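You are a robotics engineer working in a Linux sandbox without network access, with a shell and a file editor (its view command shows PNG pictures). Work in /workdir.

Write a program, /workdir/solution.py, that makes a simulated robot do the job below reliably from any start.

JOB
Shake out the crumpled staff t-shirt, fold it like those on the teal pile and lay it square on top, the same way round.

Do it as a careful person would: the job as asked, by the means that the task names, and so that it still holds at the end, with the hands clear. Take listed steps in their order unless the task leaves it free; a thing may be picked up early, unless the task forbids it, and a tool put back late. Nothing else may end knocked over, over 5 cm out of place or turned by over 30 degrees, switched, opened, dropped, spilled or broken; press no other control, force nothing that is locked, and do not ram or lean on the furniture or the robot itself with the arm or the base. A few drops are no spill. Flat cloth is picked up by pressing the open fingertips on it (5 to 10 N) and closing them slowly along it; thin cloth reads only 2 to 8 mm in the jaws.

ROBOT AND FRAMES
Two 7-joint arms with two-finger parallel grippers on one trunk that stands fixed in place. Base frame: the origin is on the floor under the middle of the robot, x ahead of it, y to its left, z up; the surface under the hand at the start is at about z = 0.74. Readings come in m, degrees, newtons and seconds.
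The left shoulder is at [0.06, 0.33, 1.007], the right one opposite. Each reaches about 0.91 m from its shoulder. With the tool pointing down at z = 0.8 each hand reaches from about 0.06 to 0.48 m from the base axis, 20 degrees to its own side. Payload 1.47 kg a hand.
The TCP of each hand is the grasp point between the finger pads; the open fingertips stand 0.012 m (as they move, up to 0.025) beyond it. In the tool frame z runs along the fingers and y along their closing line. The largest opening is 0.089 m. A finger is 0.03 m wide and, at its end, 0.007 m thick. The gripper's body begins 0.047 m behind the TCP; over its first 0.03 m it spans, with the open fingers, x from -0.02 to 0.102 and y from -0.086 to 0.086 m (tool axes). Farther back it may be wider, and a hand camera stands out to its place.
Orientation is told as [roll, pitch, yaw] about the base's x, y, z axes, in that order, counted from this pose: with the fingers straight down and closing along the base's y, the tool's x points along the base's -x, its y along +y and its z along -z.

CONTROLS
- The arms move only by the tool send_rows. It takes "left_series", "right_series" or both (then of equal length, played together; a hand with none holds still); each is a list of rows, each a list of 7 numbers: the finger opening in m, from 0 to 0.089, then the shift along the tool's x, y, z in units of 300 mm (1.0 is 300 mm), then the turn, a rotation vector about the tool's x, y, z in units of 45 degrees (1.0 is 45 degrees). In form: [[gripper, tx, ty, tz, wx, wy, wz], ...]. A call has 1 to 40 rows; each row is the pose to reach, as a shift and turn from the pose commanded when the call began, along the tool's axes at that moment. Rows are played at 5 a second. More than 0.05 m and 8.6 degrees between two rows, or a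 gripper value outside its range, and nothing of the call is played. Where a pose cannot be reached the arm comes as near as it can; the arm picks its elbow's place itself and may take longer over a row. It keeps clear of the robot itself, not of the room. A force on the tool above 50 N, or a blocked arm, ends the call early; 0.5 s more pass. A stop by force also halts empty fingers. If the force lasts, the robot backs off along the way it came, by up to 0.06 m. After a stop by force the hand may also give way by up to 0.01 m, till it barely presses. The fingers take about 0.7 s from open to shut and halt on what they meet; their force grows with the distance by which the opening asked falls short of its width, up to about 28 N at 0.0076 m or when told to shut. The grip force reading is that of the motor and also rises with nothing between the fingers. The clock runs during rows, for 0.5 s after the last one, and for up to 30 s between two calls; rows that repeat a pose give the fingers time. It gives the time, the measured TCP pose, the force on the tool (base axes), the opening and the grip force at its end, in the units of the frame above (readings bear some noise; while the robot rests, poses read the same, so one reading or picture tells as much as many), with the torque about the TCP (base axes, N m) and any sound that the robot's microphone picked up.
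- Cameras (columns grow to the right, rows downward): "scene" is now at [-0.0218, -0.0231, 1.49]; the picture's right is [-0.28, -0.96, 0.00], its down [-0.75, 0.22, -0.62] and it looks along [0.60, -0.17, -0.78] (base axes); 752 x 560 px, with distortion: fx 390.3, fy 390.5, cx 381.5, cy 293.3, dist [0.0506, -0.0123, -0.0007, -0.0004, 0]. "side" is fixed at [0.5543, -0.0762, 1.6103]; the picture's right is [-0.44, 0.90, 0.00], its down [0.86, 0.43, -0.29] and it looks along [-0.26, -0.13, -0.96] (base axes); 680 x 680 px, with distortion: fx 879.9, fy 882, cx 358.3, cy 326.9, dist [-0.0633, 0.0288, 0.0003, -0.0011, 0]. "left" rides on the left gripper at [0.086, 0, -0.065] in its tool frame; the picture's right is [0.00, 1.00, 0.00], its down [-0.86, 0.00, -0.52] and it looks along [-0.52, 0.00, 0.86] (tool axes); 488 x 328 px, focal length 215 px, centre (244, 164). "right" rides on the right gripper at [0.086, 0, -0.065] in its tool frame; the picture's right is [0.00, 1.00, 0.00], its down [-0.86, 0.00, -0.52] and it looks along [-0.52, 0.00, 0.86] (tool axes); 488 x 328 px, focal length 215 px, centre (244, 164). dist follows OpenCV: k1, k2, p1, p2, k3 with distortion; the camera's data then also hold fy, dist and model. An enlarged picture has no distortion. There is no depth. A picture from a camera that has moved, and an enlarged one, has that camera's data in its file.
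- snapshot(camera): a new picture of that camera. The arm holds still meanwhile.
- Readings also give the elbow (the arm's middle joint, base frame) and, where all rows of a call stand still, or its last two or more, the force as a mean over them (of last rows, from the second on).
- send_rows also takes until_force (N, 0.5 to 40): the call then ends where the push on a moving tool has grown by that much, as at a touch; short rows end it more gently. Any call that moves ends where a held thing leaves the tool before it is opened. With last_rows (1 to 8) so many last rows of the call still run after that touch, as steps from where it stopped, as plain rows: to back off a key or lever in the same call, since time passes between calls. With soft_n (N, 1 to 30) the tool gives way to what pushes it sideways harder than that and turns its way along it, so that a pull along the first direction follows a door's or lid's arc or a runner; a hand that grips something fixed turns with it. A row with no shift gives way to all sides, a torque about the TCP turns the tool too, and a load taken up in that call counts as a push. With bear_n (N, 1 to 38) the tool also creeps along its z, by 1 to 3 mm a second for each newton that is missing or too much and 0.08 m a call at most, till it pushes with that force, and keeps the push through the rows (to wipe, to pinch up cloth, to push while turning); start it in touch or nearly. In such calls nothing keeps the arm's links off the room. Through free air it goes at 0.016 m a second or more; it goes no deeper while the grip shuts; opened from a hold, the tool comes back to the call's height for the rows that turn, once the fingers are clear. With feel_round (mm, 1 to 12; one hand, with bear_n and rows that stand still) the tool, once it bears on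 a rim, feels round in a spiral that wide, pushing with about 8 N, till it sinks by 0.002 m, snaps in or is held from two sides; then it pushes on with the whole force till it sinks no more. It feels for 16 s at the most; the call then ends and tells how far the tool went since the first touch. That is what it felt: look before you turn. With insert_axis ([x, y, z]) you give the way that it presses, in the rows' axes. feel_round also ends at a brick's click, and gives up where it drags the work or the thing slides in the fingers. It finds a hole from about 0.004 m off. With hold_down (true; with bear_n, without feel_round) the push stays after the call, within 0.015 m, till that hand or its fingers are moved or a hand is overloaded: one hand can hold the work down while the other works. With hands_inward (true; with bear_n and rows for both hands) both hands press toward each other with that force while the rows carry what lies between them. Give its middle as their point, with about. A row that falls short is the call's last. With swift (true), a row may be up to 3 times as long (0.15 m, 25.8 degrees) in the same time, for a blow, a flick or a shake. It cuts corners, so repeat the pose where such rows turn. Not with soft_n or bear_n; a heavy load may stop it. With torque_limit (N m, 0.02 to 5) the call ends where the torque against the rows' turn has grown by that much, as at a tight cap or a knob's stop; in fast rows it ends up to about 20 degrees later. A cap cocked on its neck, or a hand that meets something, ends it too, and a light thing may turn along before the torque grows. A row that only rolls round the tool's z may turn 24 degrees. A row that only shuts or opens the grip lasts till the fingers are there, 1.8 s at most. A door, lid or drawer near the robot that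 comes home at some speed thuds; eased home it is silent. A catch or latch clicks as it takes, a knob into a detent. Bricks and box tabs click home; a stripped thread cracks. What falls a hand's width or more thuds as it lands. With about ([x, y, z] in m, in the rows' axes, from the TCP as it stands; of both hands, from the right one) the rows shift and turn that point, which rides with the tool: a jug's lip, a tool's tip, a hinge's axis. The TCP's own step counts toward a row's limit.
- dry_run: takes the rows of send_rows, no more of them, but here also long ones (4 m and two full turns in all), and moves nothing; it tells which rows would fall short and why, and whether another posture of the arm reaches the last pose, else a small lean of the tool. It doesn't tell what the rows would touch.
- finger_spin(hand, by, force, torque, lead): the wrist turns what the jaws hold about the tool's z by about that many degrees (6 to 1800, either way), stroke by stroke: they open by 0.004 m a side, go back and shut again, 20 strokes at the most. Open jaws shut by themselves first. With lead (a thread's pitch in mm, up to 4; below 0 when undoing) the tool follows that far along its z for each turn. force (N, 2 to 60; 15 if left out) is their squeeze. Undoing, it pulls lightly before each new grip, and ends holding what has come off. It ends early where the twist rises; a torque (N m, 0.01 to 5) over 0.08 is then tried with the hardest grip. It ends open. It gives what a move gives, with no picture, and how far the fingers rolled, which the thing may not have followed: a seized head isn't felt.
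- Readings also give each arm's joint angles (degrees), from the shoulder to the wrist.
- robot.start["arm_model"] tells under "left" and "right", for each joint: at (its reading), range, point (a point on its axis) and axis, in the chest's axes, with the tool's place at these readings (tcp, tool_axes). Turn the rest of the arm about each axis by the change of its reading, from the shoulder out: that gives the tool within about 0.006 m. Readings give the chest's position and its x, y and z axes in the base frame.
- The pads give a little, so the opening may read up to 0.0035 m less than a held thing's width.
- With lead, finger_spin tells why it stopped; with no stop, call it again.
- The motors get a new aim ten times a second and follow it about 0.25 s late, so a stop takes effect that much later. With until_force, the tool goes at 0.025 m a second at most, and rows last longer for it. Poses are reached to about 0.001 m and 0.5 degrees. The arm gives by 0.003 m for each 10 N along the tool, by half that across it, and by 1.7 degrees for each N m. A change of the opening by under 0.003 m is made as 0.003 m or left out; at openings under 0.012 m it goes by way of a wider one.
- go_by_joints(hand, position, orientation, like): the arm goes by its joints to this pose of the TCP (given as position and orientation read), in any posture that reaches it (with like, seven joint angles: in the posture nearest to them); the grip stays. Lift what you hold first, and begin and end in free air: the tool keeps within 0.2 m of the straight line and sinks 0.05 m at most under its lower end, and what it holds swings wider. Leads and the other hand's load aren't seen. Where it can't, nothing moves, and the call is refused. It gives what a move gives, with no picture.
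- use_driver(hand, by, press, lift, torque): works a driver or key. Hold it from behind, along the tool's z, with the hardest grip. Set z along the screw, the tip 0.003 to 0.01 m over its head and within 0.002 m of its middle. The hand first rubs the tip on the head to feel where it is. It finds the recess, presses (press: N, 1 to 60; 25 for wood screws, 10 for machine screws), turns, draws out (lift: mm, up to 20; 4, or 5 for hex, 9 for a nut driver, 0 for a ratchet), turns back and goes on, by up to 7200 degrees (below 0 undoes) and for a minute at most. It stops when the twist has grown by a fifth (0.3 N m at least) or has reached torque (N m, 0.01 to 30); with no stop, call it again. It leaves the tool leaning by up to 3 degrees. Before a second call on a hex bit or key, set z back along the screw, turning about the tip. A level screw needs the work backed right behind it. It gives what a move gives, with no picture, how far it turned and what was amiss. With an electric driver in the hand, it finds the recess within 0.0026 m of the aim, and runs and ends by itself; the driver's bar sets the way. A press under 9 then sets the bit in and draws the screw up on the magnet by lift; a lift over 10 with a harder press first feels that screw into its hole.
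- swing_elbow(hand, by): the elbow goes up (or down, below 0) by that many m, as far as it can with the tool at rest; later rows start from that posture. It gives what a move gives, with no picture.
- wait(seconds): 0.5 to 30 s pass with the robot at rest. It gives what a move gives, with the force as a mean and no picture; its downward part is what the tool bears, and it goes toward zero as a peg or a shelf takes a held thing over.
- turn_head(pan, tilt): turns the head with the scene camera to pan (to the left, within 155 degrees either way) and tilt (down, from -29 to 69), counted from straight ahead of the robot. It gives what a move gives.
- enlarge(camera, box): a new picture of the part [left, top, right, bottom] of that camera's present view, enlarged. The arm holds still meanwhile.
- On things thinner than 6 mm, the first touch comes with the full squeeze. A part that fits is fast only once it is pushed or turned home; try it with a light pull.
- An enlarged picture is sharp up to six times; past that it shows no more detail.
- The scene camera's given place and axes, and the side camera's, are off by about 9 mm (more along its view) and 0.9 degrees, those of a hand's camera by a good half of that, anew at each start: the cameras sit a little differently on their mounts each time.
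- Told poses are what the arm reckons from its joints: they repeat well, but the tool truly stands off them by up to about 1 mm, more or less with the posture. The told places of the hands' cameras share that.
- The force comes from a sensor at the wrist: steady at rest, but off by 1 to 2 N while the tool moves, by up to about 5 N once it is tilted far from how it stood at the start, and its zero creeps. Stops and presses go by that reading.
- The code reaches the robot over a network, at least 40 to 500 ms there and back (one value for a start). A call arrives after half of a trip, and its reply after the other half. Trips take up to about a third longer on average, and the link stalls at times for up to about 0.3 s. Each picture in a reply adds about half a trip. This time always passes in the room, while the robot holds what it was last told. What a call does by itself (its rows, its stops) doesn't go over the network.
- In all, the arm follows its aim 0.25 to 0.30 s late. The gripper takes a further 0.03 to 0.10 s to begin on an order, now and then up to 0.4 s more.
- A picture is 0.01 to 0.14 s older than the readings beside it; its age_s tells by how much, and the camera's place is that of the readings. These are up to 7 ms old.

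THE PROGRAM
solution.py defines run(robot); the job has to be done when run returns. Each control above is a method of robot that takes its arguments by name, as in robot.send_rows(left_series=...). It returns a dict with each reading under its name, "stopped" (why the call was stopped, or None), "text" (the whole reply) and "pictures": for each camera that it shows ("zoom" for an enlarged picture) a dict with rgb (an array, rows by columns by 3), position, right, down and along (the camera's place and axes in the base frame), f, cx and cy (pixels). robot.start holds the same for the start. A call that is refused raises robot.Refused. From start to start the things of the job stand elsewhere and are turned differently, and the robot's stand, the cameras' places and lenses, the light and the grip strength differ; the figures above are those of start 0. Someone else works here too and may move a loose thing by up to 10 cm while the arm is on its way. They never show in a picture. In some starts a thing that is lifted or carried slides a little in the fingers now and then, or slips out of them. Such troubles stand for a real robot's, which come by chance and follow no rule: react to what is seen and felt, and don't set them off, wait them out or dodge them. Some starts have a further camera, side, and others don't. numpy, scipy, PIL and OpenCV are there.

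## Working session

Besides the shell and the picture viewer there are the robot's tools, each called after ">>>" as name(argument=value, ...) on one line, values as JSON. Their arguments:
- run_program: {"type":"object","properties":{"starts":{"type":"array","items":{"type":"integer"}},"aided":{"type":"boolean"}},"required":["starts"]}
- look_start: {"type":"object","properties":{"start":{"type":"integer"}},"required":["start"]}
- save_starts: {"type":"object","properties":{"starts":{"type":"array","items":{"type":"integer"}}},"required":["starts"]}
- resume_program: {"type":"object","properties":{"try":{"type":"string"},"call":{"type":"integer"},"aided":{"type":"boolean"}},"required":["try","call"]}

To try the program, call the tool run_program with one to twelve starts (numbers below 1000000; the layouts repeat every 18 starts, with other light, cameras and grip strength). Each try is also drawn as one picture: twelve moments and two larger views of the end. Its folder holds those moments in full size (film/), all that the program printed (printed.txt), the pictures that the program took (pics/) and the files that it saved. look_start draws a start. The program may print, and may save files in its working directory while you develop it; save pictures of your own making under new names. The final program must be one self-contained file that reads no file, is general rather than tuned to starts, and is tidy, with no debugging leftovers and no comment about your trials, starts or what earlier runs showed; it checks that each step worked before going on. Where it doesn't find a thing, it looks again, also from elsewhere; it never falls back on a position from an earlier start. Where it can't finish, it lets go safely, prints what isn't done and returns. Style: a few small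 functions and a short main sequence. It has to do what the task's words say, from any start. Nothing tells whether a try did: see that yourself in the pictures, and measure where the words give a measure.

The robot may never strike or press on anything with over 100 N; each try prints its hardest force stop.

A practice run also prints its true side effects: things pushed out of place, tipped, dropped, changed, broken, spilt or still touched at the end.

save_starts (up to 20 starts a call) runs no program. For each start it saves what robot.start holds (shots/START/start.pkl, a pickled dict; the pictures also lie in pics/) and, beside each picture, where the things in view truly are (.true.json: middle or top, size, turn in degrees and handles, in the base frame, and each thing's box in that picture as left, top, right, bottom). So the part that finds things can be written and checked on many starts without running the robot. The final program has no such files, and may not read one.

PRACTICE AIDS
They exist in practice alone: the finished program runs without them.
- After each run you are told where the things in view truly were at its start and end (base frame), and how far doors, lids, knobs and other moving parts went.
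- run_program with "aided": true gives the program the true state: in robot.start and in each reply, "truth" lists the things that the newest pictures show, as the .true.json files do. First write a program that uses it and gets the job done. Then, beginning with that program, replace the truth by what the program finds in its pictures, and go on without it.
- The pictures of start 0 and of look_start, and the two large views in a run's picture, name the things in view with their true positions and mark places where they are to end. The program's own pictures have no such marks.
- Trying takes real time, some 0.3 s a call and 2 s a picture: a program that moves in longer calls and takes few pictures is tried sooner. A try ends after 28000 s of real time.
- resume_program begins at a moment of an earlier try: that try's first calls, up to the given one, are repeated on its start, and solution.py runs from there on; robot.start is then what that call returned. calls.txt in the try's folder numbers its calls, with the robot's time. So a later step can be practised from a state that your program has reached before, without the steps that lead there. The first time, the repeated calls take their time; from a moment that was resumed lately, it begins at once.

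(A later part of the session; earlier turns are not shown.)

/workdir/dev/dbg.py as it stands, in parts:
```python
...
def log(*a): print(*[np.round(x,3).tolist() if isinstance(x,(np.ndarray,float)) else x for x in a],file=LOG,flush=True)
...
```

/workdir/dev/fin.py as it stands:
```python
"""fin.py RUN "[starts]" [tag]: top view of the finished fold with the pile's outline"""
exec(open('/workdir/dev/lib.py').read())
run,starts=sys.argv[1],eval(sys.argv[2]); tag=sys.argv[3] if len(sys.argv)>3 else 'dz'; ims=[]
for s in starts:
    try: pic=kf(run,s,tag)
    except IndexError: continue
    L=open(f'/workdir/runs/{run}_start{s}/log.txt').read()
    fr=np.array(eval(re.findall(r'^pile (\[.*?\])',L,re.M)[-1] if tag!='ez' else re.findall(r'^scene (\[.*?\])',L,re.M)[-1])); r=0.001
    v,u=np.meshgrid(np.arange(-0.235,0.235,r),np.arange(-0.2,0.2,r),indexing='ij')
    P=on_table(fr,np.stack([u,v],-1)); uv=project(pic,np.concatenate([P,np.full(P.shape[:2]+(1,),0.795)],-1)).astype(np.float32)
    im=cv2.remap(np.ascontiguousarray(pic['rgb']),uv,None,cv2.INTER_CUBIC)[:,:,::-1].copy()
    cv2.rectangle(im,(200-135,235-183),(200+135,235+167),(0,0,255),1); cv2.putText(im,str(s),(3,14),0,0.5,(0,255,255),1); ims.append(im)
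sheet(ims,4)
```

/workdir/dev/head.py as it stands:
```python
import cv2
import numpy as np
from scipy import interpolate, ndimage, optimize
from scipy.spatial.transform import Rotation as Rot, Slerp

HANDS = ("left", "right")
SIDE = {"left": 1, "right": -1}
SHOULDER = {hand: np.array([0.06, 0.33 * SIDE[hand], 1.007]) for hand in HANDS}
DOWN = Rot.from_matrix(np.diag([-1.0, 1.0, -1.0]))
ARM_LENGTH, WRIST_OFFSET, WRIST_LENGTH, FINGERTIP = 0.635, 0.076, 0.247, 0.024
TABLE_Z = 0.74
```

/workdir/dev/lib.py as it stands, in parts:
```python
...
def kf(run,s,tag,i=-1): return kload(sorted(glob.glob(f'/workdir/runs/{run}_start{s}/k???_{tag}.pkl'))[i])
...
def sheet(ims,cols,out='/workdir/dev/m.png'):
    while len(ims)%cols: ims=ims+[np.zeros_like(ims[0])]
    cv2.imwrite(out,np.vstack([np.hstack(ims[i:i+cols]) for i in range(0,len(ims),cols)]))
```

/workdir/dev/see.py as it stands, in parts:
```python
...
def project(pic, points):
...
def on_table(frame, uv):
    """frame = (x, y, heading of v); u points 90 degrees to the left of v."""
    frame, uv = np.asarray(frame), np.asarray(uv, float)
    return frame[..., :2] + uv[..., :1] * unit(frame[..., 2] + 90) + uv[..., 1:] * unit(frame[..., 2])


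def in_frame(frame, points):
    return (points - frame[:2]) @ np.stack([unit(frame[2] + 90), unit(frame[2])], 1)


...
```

```bash
cd /workdir && python3 dev/fin.py 013 "[58,65,70,56,63,62,66,59,55,57,67]"; for s in 58 65 60 70 56 63 62 66 59 55 57 67; do f=runs/013_start$s/log.txt; echo "== $s $(head -1 $f | tr -d "'" | cut -c1-90)"; grep "^span\|^hem\|^missed\|untwist\|^aside" $f | cut -c1-100 | tr '\n' ';'; echo; grep -B3 "KEEP hang2" $f | grep "TRUE\|snap" | sed 's/snapshot [0-9.]* r[0-9]*//' | cut -c1-150; done
```

```text
== 58 4 {inset: 0.01, mid: 0.35, bite: 0.04, aside: 36, step: 0.08, fast: 0.15, land: -0.035, pu
span 0.672;hem [1.055, 0.132, 177.755] 0.003 0.408;aside 36;span 0.19;missed the left hand fell short;missed the right hand holds no cloth;
66  | l [0.269, 0.115, 1.299] F[0.4, 0.8, -1.0] o0.0028 | r [0.552, 0.135, 1.3] F[-0.4, -0.4, -1.0] o0.0044 
   TRUE [[0.598, 0.135, 0.936], [0.594, 0.101, 1.232], [0.456, 0.085, 1.095], [0.476, 0.154, 0.82]] [0.575, 0.149, 1.195] 0.09 1.315 C [[0.594, 0.101,
== 65 11 {inset: 0.01, mid: 0.36, bite: 0.05, aside: 48, step: 0.08, fast: 0.15, land: -0.035, p
span 0.656;hem [1.046, 0.042, 178.195] 0.003 0.418;aside 48;missed the left hand holds no cloth;span 0.2;
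65  | l [0.265, 0.114, 1.299] F[0.4, 0.0, -0.7] o0.0036 | r [0.546, 0.132, 1.299] F[-0.4, -0.4, -0.9] o0.0048 
   TRUE [[0.48, 0.055, 0.925], [0.524, 0.122, 1.189], [0.431, 0.071, 1.094], [0.475, 0.144, 0.817]] [0.577, 0.127, 1.189] 0.09 1.309 C [[0.603, 0.121,
== 60 6 {inset: 0.01, mid: 0.36, bite: 0.06, aside: 36, step: 0.08, fast: 0.15, land: -0.035, pu

== 70 16 {inset: 0.01, mid: 0.35, bite: 0.04, aside: 48, step: 0.11, fast: 0.21, land: -0.035, p
span 0.746;hem [1.168, 0.135, 164.289] 0.014 0.281;span 0.668;hem [1.069, 0.225, 175.642] 0.004 0.407;untwist refused right;aside 48;
78  | l [0.254, 0.131, 1.299] F[-0.1, 0.4, -0.7] o0.0039 | r [0.543, 0.151, 1.3] F[-0.5, 1.0, -0.5] o0.0025 
   TRUE [[0.462, 0.065, 0.944], [0.528, 0.124, 1.195], [0.428, 0.092, 1.087], [0.421, 0.161, 0.801]] [0.556, 0.147, 1.163] 0.09 1.307 C [[0.573, 0.142
== 56 2 {inset: 0.01, mid: 0.36, bite: 0.05, aside: 36, step: 0.11, fast: 0.21, land: -0.035, pu
span 0.69;hem [1.048, 0.041, 178.276] 0.004 0.412;aside 36;missed the left hand holds no cloth;span 0.165;
65  | l [0.286, 0.112, 1.299] F[0.1, 0.5, -0.8] o0.0043 | r [0.569, 0.131, 1.299] F[-1.0, -0.1, -0.9] o0.0041 
   TRUE [[0.517, 0.045, 0.932], [0.55, 0.105, 1.207], [0.487, 0.079, 1.102], [0.482, 0.142, 0.811]] [0.596, 0.153, 1.179] 0.09 1.31 C [[0.551, 0.065, 
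== 63 9 {inset: 0.01, mid: 0.36, bite: 0.06, aside: 48, step: 0.11, fast: 0.21, land: -0.035, pu
span 0.739;hem [1.179, -0.006, 168.157] 0.015 0.242;span 0.664;hem [1.065, -0.001, 174.78] 0.005 0.413;aside 48;span 0.166;
81  | l [0.335, 0.104, 1.298] F[0.3, 0.4, -0.9] o0.0025 | r [0.607, 0.119, 1.3] F[-0.7, 1.4, -0.4] o0.0045 
   TRUE [[0.67, 0.131, 0.967], [0.627, 0.084, 1.192], [0.537, 0.083, 1.106], [0.561, 0.136, 0.833]] [0.646, 0.161, 1.205] 0.09 1.313 C [[0.673, 0.119,
== 62 8 {inset: 0.01, mid: 0.35, bite: 0.04, aside: 36, step: 0.08, fast: 0.15, land: -0.035, pu
span 0.619;hem [1.055, -0.007, 180.18] 0.003 0.414;aside 36;span 0.227;
65  | l [0.384, 0.061, 1.299] F[-0.8, -1.3, -0.5] o0.0048 | r [0.668, 0.078, 1.299] F[1.5, 2.0, -1.5] o0.0028 
   TRUE [[0.618, 0.0, 0.932], [0.666, 0.035, 1.22], [0.558, 0.012, 1.09], [0.562, 0.078, 0.806]] [0.68, 0.093, 1.177] 0.09 1.307 C [[0.681, 0.04, 1.27
== 66 12 {inset: 0.01, mid: 0.36, bite: 0.05, aside: 48, step: 0.08, fast: 0.15, land: -0.035, p
span 0.665;hem [1.068, -0.069, 176.009] 0.004 0.422;aside 48;
66  | l [0.407, 0.011, 1.299] F[1.3, 0.0, -1.7] o0.004 | r [0.685, 0.02, 1.299] F[-1.1, 0.3, -1.1] o0.0044 
   TRUE [[0.615, -0.057, 0.95], [0.679, -0.006, 1.212], [0.61, -0.049, 1.105], [0.625, 0.035, 0.817]] [0.725, 0.026, 1.192] 0.1 1.31 C [[0.749, 0.034,
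== 59 5 {inset: 0.01, mid: 0.36, bite: 0.06, aside: 36, step: 0.08, fast: 0.15, land: -0.035, pu
span 0.733;hem [1.166, 0.08, 170.403] 0.015 0.268;span 0.682;hem [1.078, 0.111, 178.0] 0.003 0.399;span 0.695;hem [1.038, 0.117, 176.752] 0.003 0.407;aside 36;
95  | l [0.27, 0.14, 1.299] F[0.6, 0.0, -0.4] o0.0041 | r [0.538, 0.155, 1.301] F[-0.4, 0.2, -0.8] o0.006 
   TRUE [[0.595, 0.161, 0.967], [0.568, 0.112, 1.196], [0.468, 0.112, 1.115], [0.468, 0.178, 0.829]] [0.576, 0.168, 1.199] 0.09 1.318 C [[0.567, 0.108
== 55 1 {inset: 0.01, mid: 0.35, bite: 0.04, aside: 48, step: 0.11, fast: 0.21, land: -0.035, pu
span 0.677;hem [1.068, 0.139, 179.066] 0.004 0.403;aside 48;span 0.193;missed the left hand fell short;missed the right hand holds no cloth;
64  | l [0.264, 0.123, 1.299] F[0.9, 0.3, -0.8] o0.0052 | r [0.549, 0.143, 1.299] F[-1.3, -0.1, 2.0] o0.004 
   TRUE [[0.492, 0.079, 0.952], [0.539, 0.113, 1.199], [0.458, 0.082, 1.098], [0.447, 0.151, 0.807]] [0.57, 0.151, 1.172] 0.09 1.31 C [[0.59, 0.138, 1
== 57 3 {inset: 0.01, mid: 0.36, bite: 0.05, aside: 36, step: 0.11, fast: 0.21, land: -0.035, pu
span 0.672;hem [1.083, 0.115, 181.871] 0.005 0.398;span 0.69;hem [1.035, 0.098, 179.576] 0.004 0.414;aside 36;
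79  | l [0.283, 0.101, 1.299] F[0.2, 1.3, -1.2] o0.004 | r [0.563, 0.119, 1.301] F[-0.2, 0.2, -0.8] o0.004 
   TRUE [[0.531, 0.053, 0.943], [0.552, 0.084, 1.203], [0.481, 0.071, 1.102], [0.504, 0.137, 0.822]] [0.591, 0.151, 1.199] 0.09 1.315 C [[0.561, 0.071
== 67 13 {inset: 0.01, mid: 0.36, bite: 0.06, aside: 48, step: 0.11, fast: 0.21, land: -0.035, p
span 0.635;hem [1.065, 0.088, 179.467] 0.003 0.412;aside 48;
65  | l [0.34, 0.09, 1.299] F[-0.3, 1.9, -1.8] o0.0024 | r [0.612, 0.104, 1.3] F[-0.2, 0.1, -0.9] o0.0043 
   TRUE [[0.569, 0.029, 0.959], [0.603, 0.065, 1.205], [0.545, 0.046, 1.11], [0.554, 0.117, 0.823]] [0.644, 0.135, 1.198] 0.11 1.314 C [[0.617, 0.057,
```

View /workdir/dev/m.png

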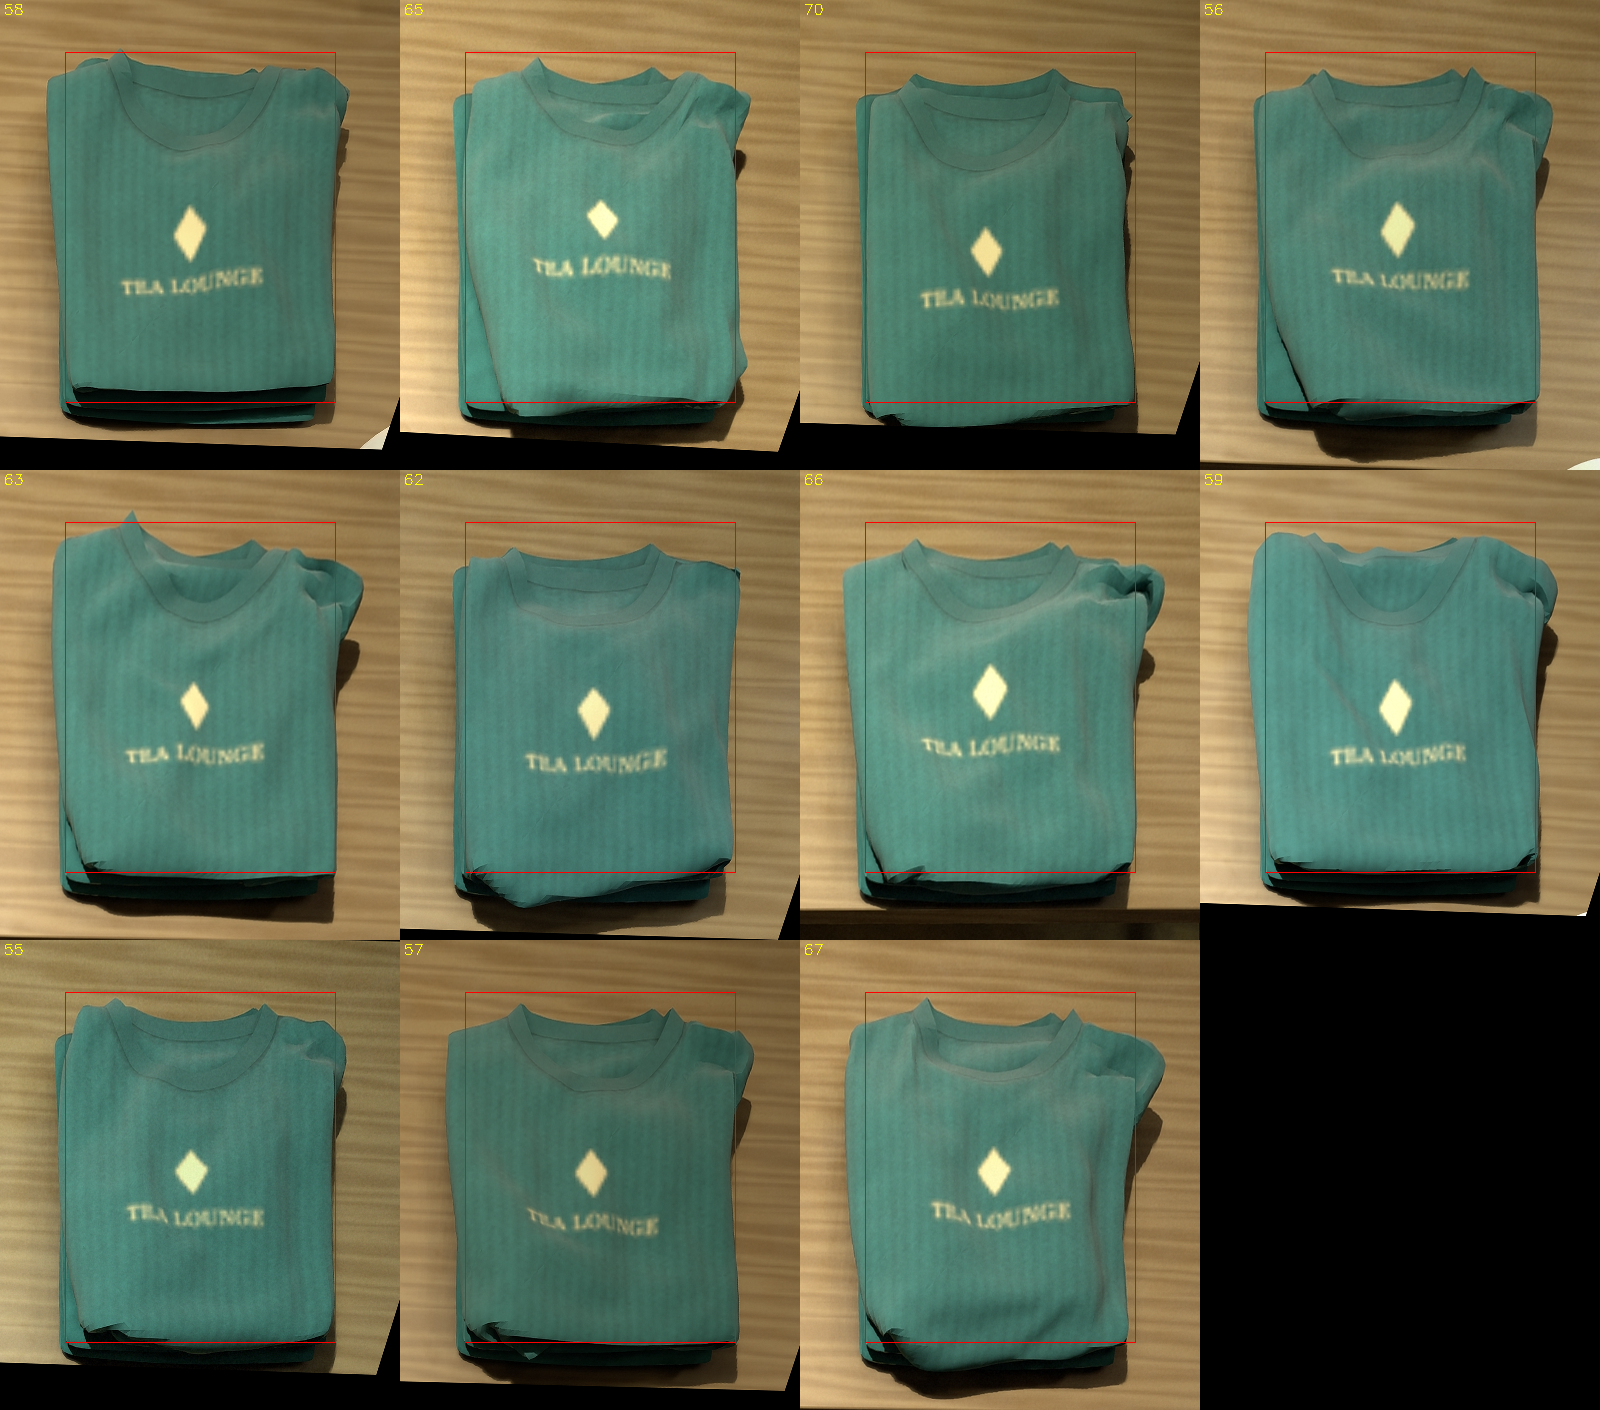

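```bash
cd /workdir && cat > dev/hf.py <<'EOF'
"""hf.py RUN starts: half folds in the fold's frame, with true hem corners"""
exec(open('/workdir/dev/lib.py').read())
run,starts=sys.argv[1],eval(sys.argv[2]); ims=[]
for s in starts:
    try: pic=kf(run,s,'pushed')
    except IndexError: continue
    L=open(f'/workdir/runs/{run}_start{s}/log.txt').read()
    m=re.findall(r'^line (\[.*?\]) (\[.*?\]) (\[.*?\])',L,re.M)[-1]; fr,a,b=[np.array(eval(x)) for x in m]
    v0=in_frame(fr,a)[1]; r=0.0015
    v,u=np.meshgrid(np.arange(v0-0.4,v0+0.03,r),np.arange(-0.39,0.39,r),indexing='ij')
    P=on_table(fr,np.stack([u,v],-1)); uv=project(pic,np.concatenate([P,np.full(P.shape[:2]+(1,),0.746)],-1)).astype(np.float32)
    im=cv2.remap(np.ascontiguousarray(pic['rgb']),uv,None,cv2.INTER_CUBIC)[:,:,::-1].copy()
    T=re.findall(r'TRUE (\[\[.*?\]\]) (\[.*?\])',L[:L.rindex('KEEP pushed')])
    if T:
        q=in_frame(fr,np.array(eval(T[-1][0])+[eval(T[-1][1])])[:,:2]); print(s,'hem L,R',np.round(v0-q[:2,1],3),'neck',round(v0-q[4,1],3),'B',round(np.linalg.norm(a-b),3),'u',np.round(q[[0,1,4],0],3))
        for p in q: cv2.circle(im,(int((p[0]+0.39)/r),int((p[1]-v0+0.4)/r)),2,(0,0,255),-1)
    cv2.putText(im,str(s),(3,14),0,0.5,(0,255,255),1); ims.append(im)
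sheet(ims,3)
EOF
python3 dev/hf.py 013 "[58,70,62,55,65,56,66,57,63,59,67]"; for s in 58 70 62 55 65 56 66 57 63 59 67; do echo "== $s"; grep -A30 "^aside" runs/013_start$s/log.txt | grep "send_rows" | sed -n '3,4p' | cut -c1-150;  grep -B3 "KEEP up" runs/013_start$s/log.txt | grep TRUE | cut -c1-130; done; tail -12 runs/013_start60/log.txt | cut -c1-200; grep send_rows runs/013_start60/log.txt | tail -6 | cut -c1-200
```

```text
58 hem L,R [0.325 0.308] neck 0.333 B 0.328 u [-0.248  0.166  0.002]
70 hem L,R [0.317 0.324] neck 0.33 B 0.334 u [-0.244  0.246 -0.001]
62 hem L,R [0.323 0.304] neck 0.33 B 0.33 u [-0.245  0.164  0.005]
55 hem L,R [0.322 0.32 ] neck 0.334 B 0.33 u [-0.24   0.246 -0.   ]
65 hem L,R [0.311 0.305] neck 0.343 B 0.336 u [-0.245  0.219  0.01 ]
56 hem L,R [0.314 0.276] neck 0.344 B 0.339 u [-0.232  0.185  0.007]
66 hem L,R [0.306 0.303] neck 0.343 B 0.331 u [-0.235  0.214  0.004]
57 hem L,R [0.309 0.308] neck 0.345 B 0.336 u [-0.239  0.212  0.005]
63 hem L,R [0.307 0.291] neck 0.341 B 0.336 u [-0.225  0.198  0.005]
59 hem L,R [0.319 0.314] neck 0.337 B 0.334 u [-0.218  0.26  -0.003]
67 hem L,R [0.31  0.309] neck 0.341 B 0.337 u [-0.239  0.231  0.009]
== 58
61 send_rows 159.7 r40 | l [0.276, 0.116, 0.745] F[0.2, 0.8, 5.5] o0.0028 | r [0.557, 0.137, 0.752] F[2.8, -0.4, 7.5] o0.0052 
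62 send_rows 161.0 r17 | l [0.275, 0.117, 0.798] F[0.1, 0.6, -0.5] o0.0028 | r [0.553, 0.135, 0.792] F[0.5, -0.6, -0.5] o0.0048 
   TRUE [[0.579, 0.494, 0.742], [0.575, 0.098, 0.742], [0.407, -0.027, 0.742], [0.427, 0.487, 0.741]] [0.588, 0.242, 0.758] 0.47 0
== 70
73 send_rows 208.8 r42 | l [0.278, 0.131, 0.746] F[-0.3, 0.4, 6.2] o0.0045 | r [0.565, 0.149, 0.754] F[1.7, -0.4, 9.6] o0.0039 
74 send_rows 210.3 r27 | l [0.276, 0.131, 0.798] F[0.4, 0.3, -0.4] o0.0045 | r [0.561, 0.15, 0.793] F[-0.4, 1.0, -0.3] o0.0028 
   TRUE [[0.583, 0.502, 0.743], [0.586, 0.047, 0.754], [0.415, 0.023, 0.741], [0.458, 0.543, 0.741]] [0.594, 0.259, 0.749] 0.49 0.
== 62
60 send_rows 171.0 r41 | l [0.38, 0.058, 0.745] F[-0.2, 0.1, 6.8] o0.0052 | r [0.663, 0.08, 0.753] F[1.3, 1.3, 8.8] o0.0032 
61 send_rows 173.2 r30 | l [0.38, 0.059, 0.797] F[-0.4, -0.1, -0.3] o0.0048 | r [0.659, 0.08, 0.791] F[-0.4, 1.1, -0.8] o0.0028 
   TRUE [[0.681, 0.44, 0.742], [0.676, 0.042, 0.742], [0.541, -0.071, 0.746], [0.548, 0.469, 0.655]] [0.695, 0.189, 0.751] 0.47 0.
== 55
59 send_rows 160.0 r45 | l [0.274, 0.122, 0.746] F[1.4, 0.8, 7.9] o0.0065 | r [0.556, 0.134, 0.755] F[1.6, -0.1, 8.2] o0.0049 
60 send_rows 162.1 r28 | l [0.272, 0.124, 0.798] F[0.2, -0.1, -0.8] o0.0056 | r [0.554, 0.134, 0.794] F[-0.6, -0.1, 1.4] o0.004 
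   TRUE [[0.586, 0.485, 0.745], [0.573, 0.028, 0.753], [0.426, 0.024, 0.741], [0.421, 0.496, 0.741]] [0.593, 0.245, 0.755] 0.47 0.
== 65
60 send_rows 165.6 r42 | l [0.272, 0.112, 0.746] F[-0.4, 0.0, 7.4] o0.004 | r [0.551, 0.136, 0.755] F[2.0, -1.5, 8.9] o0.0048 
61 send_rows 166.9 r26 | l [0.271, 0.113, 0.798] F[0.5, -0.1, -0.5] o0.0036 | r [0.549, 0.136, 0.792] F[-0.4, -0.3, -0.1] o0.0048 
   TRUE [[0.559, 0.489, 0.742], [0.566, 0.047, 0.742], [0.406, -0.026, 0.744], [0.435, 0.507, 0.741]] [0.587, 0.231, 0.753] 0.47 0
== 56
60 send_rows 159.9 r49 | l [0.279, 0.11, 0.745] F[0.9, 0.2, 8.2] o0.0056 | r [0.559, 0.135, 0.752] F[1.5, 0.0, 8.1] o0.0052 
61 send_rows 161.2 r49 | l [0.277, 0.111, 0.797] F[0.5, -0.4, 0.3] o0.0052 | r [0.555, 0.135, 0.793] F[-0.5, -0.2, 0.0] o0.0041 
   TRUE [[0.567, 0.476, 0.742], [0.541, 0.077, 0.742], [0.489, 0.006, 0.741], [0.484, 0.471, 0.744]] [0.598, 0.236, 0.75] 0.46 0.8
== 66
61 send_rows 168.1 r55 | l [0.429, 0.011, 0.746] F[-0.2, 0.5, 7.1] o0.008 | r [0.703, 0.031, 0.756] F[1.7, -0.5, 8.9] o0.0048 
62 send_rows 170.7 r70 | l [0.427, 0.012, 0.795] F[0.0, 0.2, -0.3] o0.0044 | r [0.699, 0.031, 0.79] F[-0.2, 0.4, -0.1] o0.0044 
   TRUE [[0.714, 0.382, 0.742], [0.722, -0.053, 0.747], [0.592, -0.081, 0.741], [0.616, 0.416, 0.652]] [0.746, 0.136, 0.748] 0.46 
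== 57
74 send_rows 221.8 r39 | l [0.277, 0.098, 0.745] F[0.4, 0.2, 7.2] o0.0051 | r [0.555, 0.112, 0.753] F[2.0, -0.2, 8.4] o0.004 
75 send_rows 223.3 r37 | l [0.275, 0.099, 0.798] F[0.2, 0.0, -0.8] o0.0044 | r [0.55, 0.111, 0.791] F[-0.3, 0.5, -0.1] o0.004 
   TRUE [[0.571, 0.458, 0.742], [0.571, 0.02, 0.742], [0.423, 0.007, 0.741], [0.497, 0.508, 0.741]] [0.601, 0.211, 0.751] 0.47 0.8
== 63
76 send_rows 193.9 r46 | l [0.324, 0.103, 0.745] F[0.5, 1.4, 6.6] o0.0025 | r [0.594, 0.127, 0.755] F[1.7, 0.7, 11.5] o0.0065 
77 send_rows 195.1 r29 | l [0.323, 0.104, 0.797] F[0.2, 0.4, -0.5] o0.0025 | r [0.589, 0.127, 0.79] F[-0.7, 1.3, -0.8] o0.0047 
   TRUE [[0.613, 0.461, 0.748], [0.605, 0.06, 0.742], [0.465, 0.009, 0.741], [0.479, 0.484, 0.748]] [0.636, 0.229, 0.752] 0.46 0.8
== 59
90 send_rows 254.3 r50 | l [0.275, 0.139, 0.746] F[0.0, 0.6, 7.1] o0.0068 | r [0.541, 0.158, 0.753] F[1.8, 0.5, 8.4] o0.0068 
91 send_rows 256.4 r28 | l [0.274, 0.139, 0.798] F[0.7, 0.1, -0.2] o0.006 | r [0.538, 0.156, 0.791] F[-0.2, 0.1, -0.3] o0.0065 
   TRUE [[0.575, 0.484, 0.742], [0.569, 0.045, 0.754], [0.448, 0.028, 0.747], [0.472, 0.516, 0.741]] [0.583, 0.264, 0.755] 0.47 0.
== 67
60 send_rows 152.3 r35 | l [0.33, 0.089, 0.744] F[0.0, 2.0, 7.1] o0.0024 | r [0.599, 0.112, 0.755] F[2.2, -1.2, 9.7] o0.006 
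61 send_rows 154.8 r26 | l [0.329, 0.09, 0.798] F[0.3, 0.5, -0.2] o0.0024 | r [0.595, 0.112, 0.79] F[0.2, 0.2, -0.4] o0.0043 
   TRUE [[0.621, 0.462, 0.742], [0.632, 0.011, 0.752], [0.48, 0.002, 0.741], [0.481, 0.488, 0.741]] [0.643, 0.212, 0.753] 0.47 0.8
    rig.move({"left": [(x, y + 0.02, z - 0.07), high] * 2}, step=0.08, swift=True, hold=3)
    ~~~~~~~~^^^^^^^^^^^^^^^^^^^^^^^^^^^^^^^^^^^^^^^^^^^^^^^^^^^^^^^^^^^^^^^^^^^^^^^^^^^^^^
  File "solution.py", line 299, in move
    return self.play({hand: path[1:] + path[-1:] * hold for hand, path in paths.items()}, **options)
           ~~~~~~~~~^^^^^^^^^^^^^^^^^^^^^^^^^^^^^^^^^^^^^^^^^^^^^^^^^^^^^^^^^^^^^^^^^^^^^^^^^^^^^^^^
  File "solution.py", line 283, in play
    raise Setback(stopped)
<run_path>.Setback: the left hand holds no cloth

19 snapshot 38.3 r2 | l [0.419, 0.088, 1.53] F[-1.4, -0.6, -2.2] o0.0 | r [0.221, -0.601, 1.079] F[-0.1, 0.1, -0.4] o0.0496 
   TRUE [[0.484, 0.108, 0.748], [0.418, 0.167, 0.741], [0.515, 0.026, 0.741], [0.222, 0.065, 0.741]] [0.365, 0.06, 0.765] 0.16 0.851 C [[0.555, 0.032, 0.746], [0.501, 0.172, 0.779], [0.204, 0.052, 0.7
KEEP exc
11 send_rows 18.2 r3 | l [0.221, 0.6, 1.079] F[0.1, -0.1, 0.0] o0.0496 | r [0.221, -0.601, 1.079] F[0.6, 0.2, 0.6] o0.0496 
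14 send_rows 21.8 r2 | l [0.361, 0.369, 0.873] F[-0.1, 0.1, 0.1] o0.0496 | r [0.221, -0.601, 1.079] F[0.4, -0.3, 0.0] o0.0496 
15 send_rows 23.0 r4 | l [0.332, 0.368, 0.751] F[-0.1, 0.2, -0.7] o0.0496 | r [0.221, -0.601, 1.079] F[0.1, 0.0, -0.1] o0.0496 
16 send_rows 30.8 r76 | l [0.335, 0.369, 0.743] F[-0.2, 0.1, 6.8] o0.0072 | r [0.221, -0.601, 1.079] F[0.2, 0.2, -0.4] o0.0496 
17 send_rows 36.7 r83 | l [0.426, 0.089, 1.526] F[-1.4, -0.2, -4.5] o0.0068 | r [0.221, -0.601, 1.079] F[0.3, -0.1, 0.0] o0.0496 
18 send_rows 38.3 r39 | l [0.419, 0.088, 1.53] F[-1.4, -0.6, -2.2] o0.0 | r [0.221, -0.601, 1.079] F[-0.1, 0.1, -0.4] o0.0496 stopped in row 5 (left hand): the held thing left the tool; the commanded 
```

View /workdir/dev/m.png

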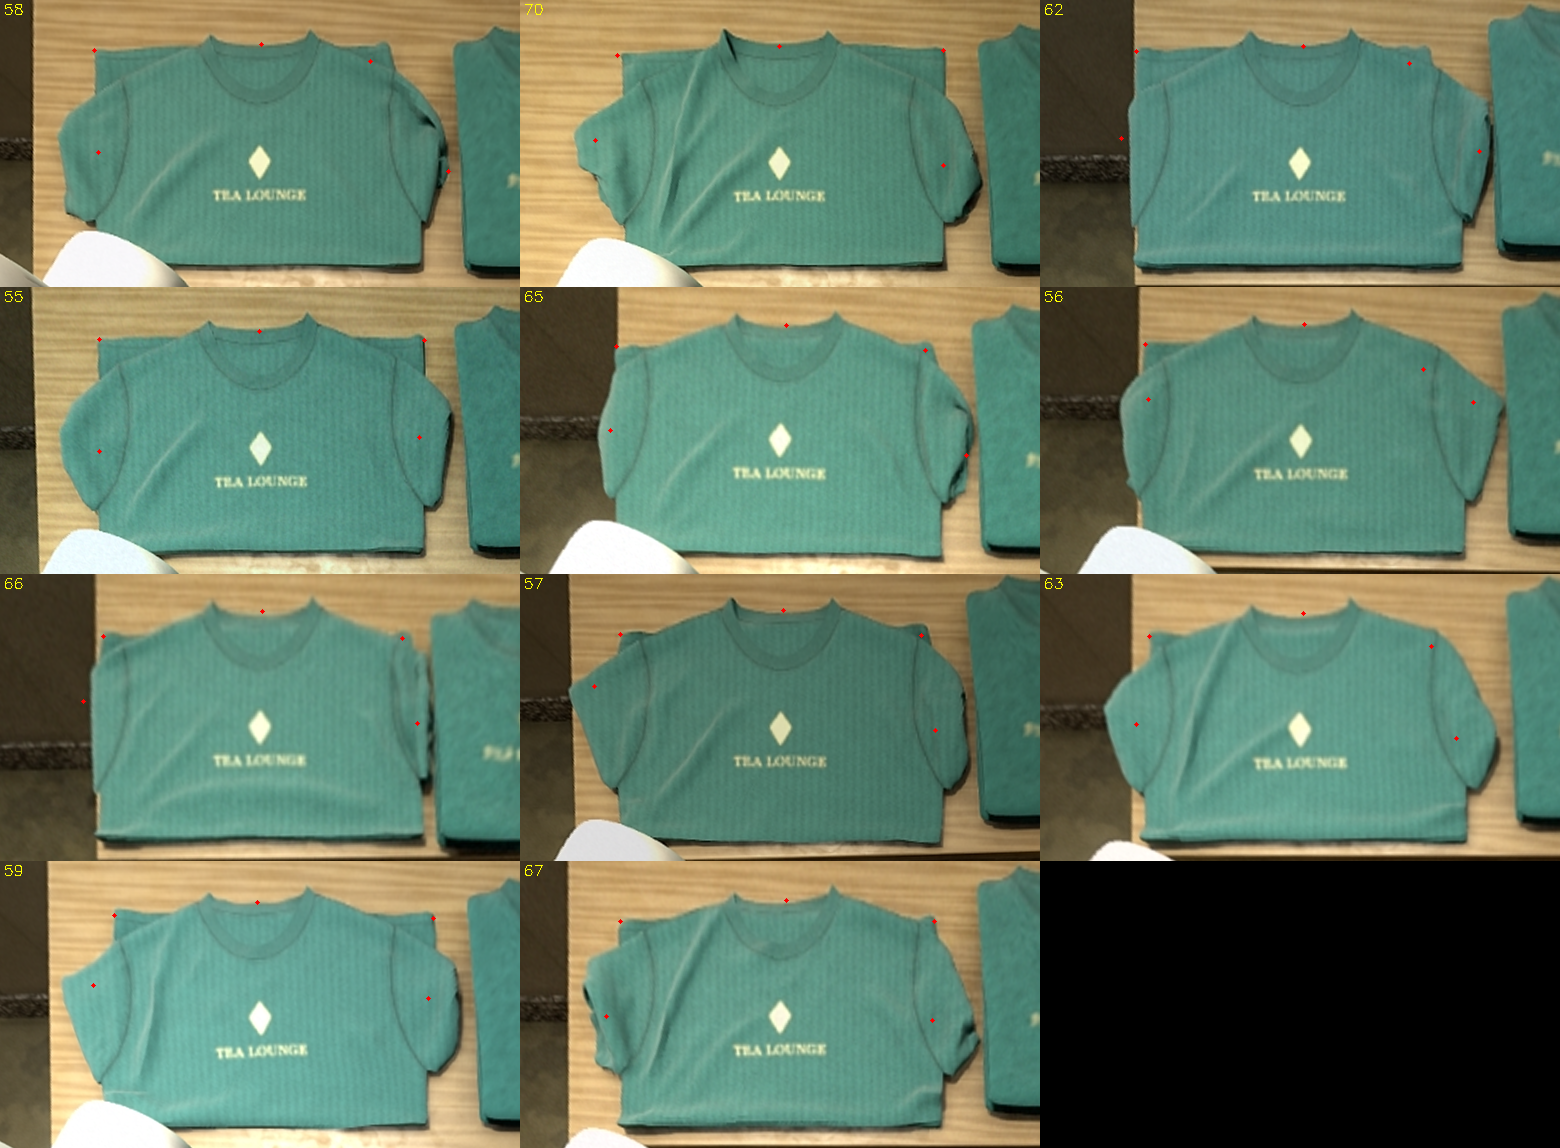

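```bash
cd /workdir && for s in 58 65 70 56 63 62 66 59 55 57 67; do echo -n "$s "; grep -B4 "KEEP done" runs/013_start$s/log.txt | grep "TRUE" | sed 's/.*\]\] \(\[[^]]*\] [0-9.]* [0-9.]* C\)/\1/' | cut -c1-200; grep "^pile" runs/013_start$s/log.txt; done; grep -A12 "KEEP dz" runs/013_start58/log.txt | cut -c1-220; grep -A22 "KEEP dz" runs/013_start55/log.txt | tail -14 | cut -c1-220; python3 dev/kv.py 013 "[58,65,56,63,62,55]" done,off,exc "res=0.0028,w=1.1,x0=0.14,x1=0.98,cols=1"; ls runs/013_start59/pics | head -12
```

```text
58 [0.589, -0.174, 0.787] 0.27 0.818 C [[0.582, -0.334, 0.784], [0.572, -0.026, 0.798], [0.264, -0.063, 0.8], [0.276, -0.314, 0.804]] [0.43, -0.182, 0.791]
pile [0.422, -0.183, 181.79]
65 [0.593, -0.19, 0.781] 0.27 0.835 C [[0.566, -0.319, 0.808], [0.591, -0.054, 0.781], [0.24, -0.101, 0.821], [0.267, -0.309, 0.802]] [0.407, -0.183, 0.798]
pile [0.432, -0.182, 181.79]
70 [0.568, -0.16, 0.784] 0.26 0.822 C [[0.561, -0.308, 0.781], [0.562, -0.048, 0.79], [0.237, -0.06, 0.794], [0.259, -0.317, 0.792]] [0.388, -0.178, 0.794]
pile [0.425, -0.178, 181.79]
56 [0.618, -0.193, 0.781] 0.27 0.831 C [[0.587, -0.344, 0.797], [0.602, -0.059, 0.789], [0.278, -0.113, 0.812], [0.292, -0.333, 0.786]] [0.432, -0.203, 0.796]
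pile [0.458, -0.196, 181.79]
63 [0.665, -0.21, 0.781] 0.27 0.821 C [[0.662, -0.072, 0.797], [0.343, -0.102, 0.799], [0.334, -0.346, 0.797], [0.623, -0.367, 0.8]] [0.501, -0.211, 0.794]
pile [0.504, -0.213, 181.007]
62 [0.697, -0.217, 0.784] 0.26 0.825 C [[0.699, -0.363, 0.792], [0.688, -0.095, 0.805], [0.378, -0.106, 0.792], [0.397, -0.361, 0.807]] [0.525, -0.226, 0.795]
pile [0.553, -0.23, 181.79]
66 [0.726, -0.243, 0.781] 0.28 0.825 C [[0.693, -0.383, 0.791], [0.716, -0.095, 0.78], [0.391, -0.139, 0.803], [0.401, -0.372, 0.809]] [0.547, -0.248, 0.795]
pile [0.568, -0.25, 180.0]
59 [0.594, -0.168, 0.785] 0.27 0.819 C [[0.564, -0.328, 0.788], [0.577, -0.033, 0.793], [0.276, -0.058, 0.804], [0.274, -0.317, 0.81]] [0.428, -0.184, 0.792]
pile [0.431, -0.184, 181.342]
55 [0.589, -0.173, 0.784] 0.26 0.835 C [[0.575, -0.326, 0.788], [0.583, -0.062, 0.805], [0.259, -0.078, 0.817], [0.267, -0.311, 0.794]] [0.408, -0.185, 0.796]
pile [0.426, -0.185, 181.79]
57 [0.617, -0.192, 0.781] 0.28 0.832 C [[0.582, -0.345, 0.798], [0.601, -0.042, 0.783], [0.294, -0.072, 0.798], [0.288, -0.336, 0.799]] [0.432, -0.193, 0.794]
pile [0.454, -0.197, 181.79]
67 [0.668, -0.213, 0.784] 0.28 0.831 C [[0.619, -0.375, 0.8], [0.653, -0.067, 0.796], [0.341, -0.098, 0.803], [0.342, -0.34, 0.796]] [0.496, -0.204, 0.797]
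pile [0.506, -0.212, 180.895]
KEEP dz
77 send_rows 196.3 r7 | l [0.54, -0.079, 0.931] F[-0.2, 0.8, -0.5] o0.0404 | r [0.546, -0.28, 0.929] F[0.6, -0.3, -0.7] o0.0392 
78 go_by_joints 200.5 r5 | l [0.54, -0.079, 0.931] F[-0.2, 0.7, -0.3] o0.0404 | r [0.546, -0.28, 0.929] F[0.5, -0.4, -0.7] o0.0392 
79 go_by_joints 202.0 r3 | l [0.54, -0.079, 0.931] F[-0.2, 0.6, -0.3] o0.0404 | r [0.546, -0.28, 0.93] F[0.6, -0.5, -0.8] o0.0392 
80 send_rows 203.5 r11 | l [0.538, -0.078, 0.808] F[-0.2, 0.7, -0.4] o0.0404 | r [0.545, -0.279, 0.808] F[0.6, -0.7, -0.3] o0.0396 
81 send_rows 211.8 r191 | l [0.54, -0.086, 0.791] F[-0.3, 2.0, 6.9] o0.0052 | r [0.547, -0.273, 0.79] F[-1.1, -0.7, 6.9] o0.0044 
82 send_rows 216.5 r88 | l [0.424, 0.415, 1.335] F[0.1, -0.1, -1.2] o0.0044 | r [0.421, 0.246, 1.338] F[0.5, -0.3, -1.4] o0.004 
83 send_rows 218.3 r22 | l [0.422, 0.434, 1.338] F[-0.3, -1.6, -0.8] o0.0048 | r [0.419, 0.229, 1.338] F[0.5, 1.9, -1.0] o0.004 stopped in row 1 (left hand): the force on the tool changed by as much as was asked; the c
span 0.19
84 send_rows 221.6 r40 | l [0.419, 0.417, 1.34] F[-0.1, 0.5, -0.7] o0.0032 | r [0.419, 0.246, 1.341] F[0.4, -0.2, -1.6] o0.0036 
85 send_rows 224.7 r28 | l [0.261, 0.426, 1.339] F[-0.3, -0.5, -0.9] o0.0032 | r [0.261, 0.235, 1.339] F[0.7, 0.5, -1.4] o0.004 
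86 send_rows 230.0 r78 | l [0.762, 0.427, 0.801] F[-0.5, -0.3, -0.5] o0.0032 | r [0.754, 0.235, 0.808] F[-0.1, 1.0, -0.9] o0.0036 
   !! right hand out of reach, approached as far as the arm can: row 18 (row 18: the arm is stretched; short by 0.01 m and 1.0 degrees) [0.1, 39.0, -8.0, 98.6, 31.2, 14.4, -33.1] [45.4, 88.6, -19.8, 21.0, -22.4, 25.0, 75
82 send_rows 221.8 r25 | l [0.421, 0.417, 1.34] F[0.7, 0.3, -2.5] o0.0023 | r [0.42, 0.243, 1.341] F[-0.7, -0.5, 2.8] o0.002 
83 send_rows 224.1 r20 | l [0.259, 0.428, 1.34] F[0.1, -0.5, -1.4] o0.0023 | r [0.26, 0.234, 1.338] F[-0.4, 0.6, 1.5] o0.002 
84 send_rows 229.2 r67 | l [0.761, 0.429, 0.801] F[-0.7, 0.0, -1.3] o0.0023 | r [0.752, 0.236, 0.809] F[-0.9, -0.6, 3.3] o0.0016 
   !! right hand out of reach, approached as far as the arm can: row 17 (row 17: the arm is stretched; short by 0.01 m and 1.0 degrees) [1.7, 39.3, -10.0, 98.3, 33.8, 15.1, -35.0] [43.0, 87.5, -5.1, 21.0, -41.3, 27.2, 80
missed the left hand fell short
85 send_rows 231.2 r21 | l [0.761, 0.429, 0.8] F[-0.5, 0.3, -1.0] o0.0605 | r [0.752, 0.236, 0.807] F[-0.7, -1.1, 3.4] o0.0599 
86 send_rows 237.4 r42 | l [0.22, 0.6, 1.08] F[-0.1, -0.1, -0.5] o0.0511 | r [0.22, -0.6, 1.083] F[-0.1, 0.2, 0.3] o0.0508 
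87 go_by_joints 239.2 r2 | l [0.22, 0.6, 1.08] F[0.1, -0.3, -0.3] o0.0511 | r [0.221, -0.6, 1.083] F[-0.1, 0.0, 0.1] o0.0508 
88 go_by_joints 241.2 r3 | l [0.22, 0.6, 1.08] F[0.0, 0.1, -0.6] o0.0511 | r [0.221, -0.6, 1.083] F[0.1, 0.0, 0.3] o0.0508 
89 send_rows 245.9 r7 | l [0.514, -0.092, 0.93] F[-0.2, -0.2, -0.7] o0.0392 | r [0.52, -0.271, 0.93] F[-0.5, 0.1, 0.5] o0.0389 
90 go_by_joints 249.3 r5 | l [0.514, -0.092, 0.93] F[0.1, -0.1, 0.2] o0.0392 | r [0.52, -0.271, 0.93] F[-0.1, 0.1, 0.6] o0.0389 
91 go_by_joints 251.2 r2 | l [0.514, -0.092, 0.93] F[0.3, -0.3, -0.2] o0.0392 | r [0.52, -0.272, 0.93] F[-0.3, 0.2, 0.4] o0.0389 
92 send_rows 252.7 r2 | l [0.514, -0.092, 0.809] F[0.0, 0.0, -0.5] o0.0392 | r [0.518, -0.272, 0.809] F[-0.1, 0.2, 0.3] o0.0389 
93 send_rows 255.4 r3 | l [0.513, -0.097, 0.789] F[-0.1, -0.4, -0.3] o0.0 | r [0.519, -0.267, 0.792] F[-0.3, 0.1, 0.5] o0.0 
000_left.json
000_left.png
000_right.json
000_right.png
000_scene.json
000_scene.png
000_side.json
000_side.png
005_scene.json
005_scene.png
007_zoom.json
007_zoom.png
```

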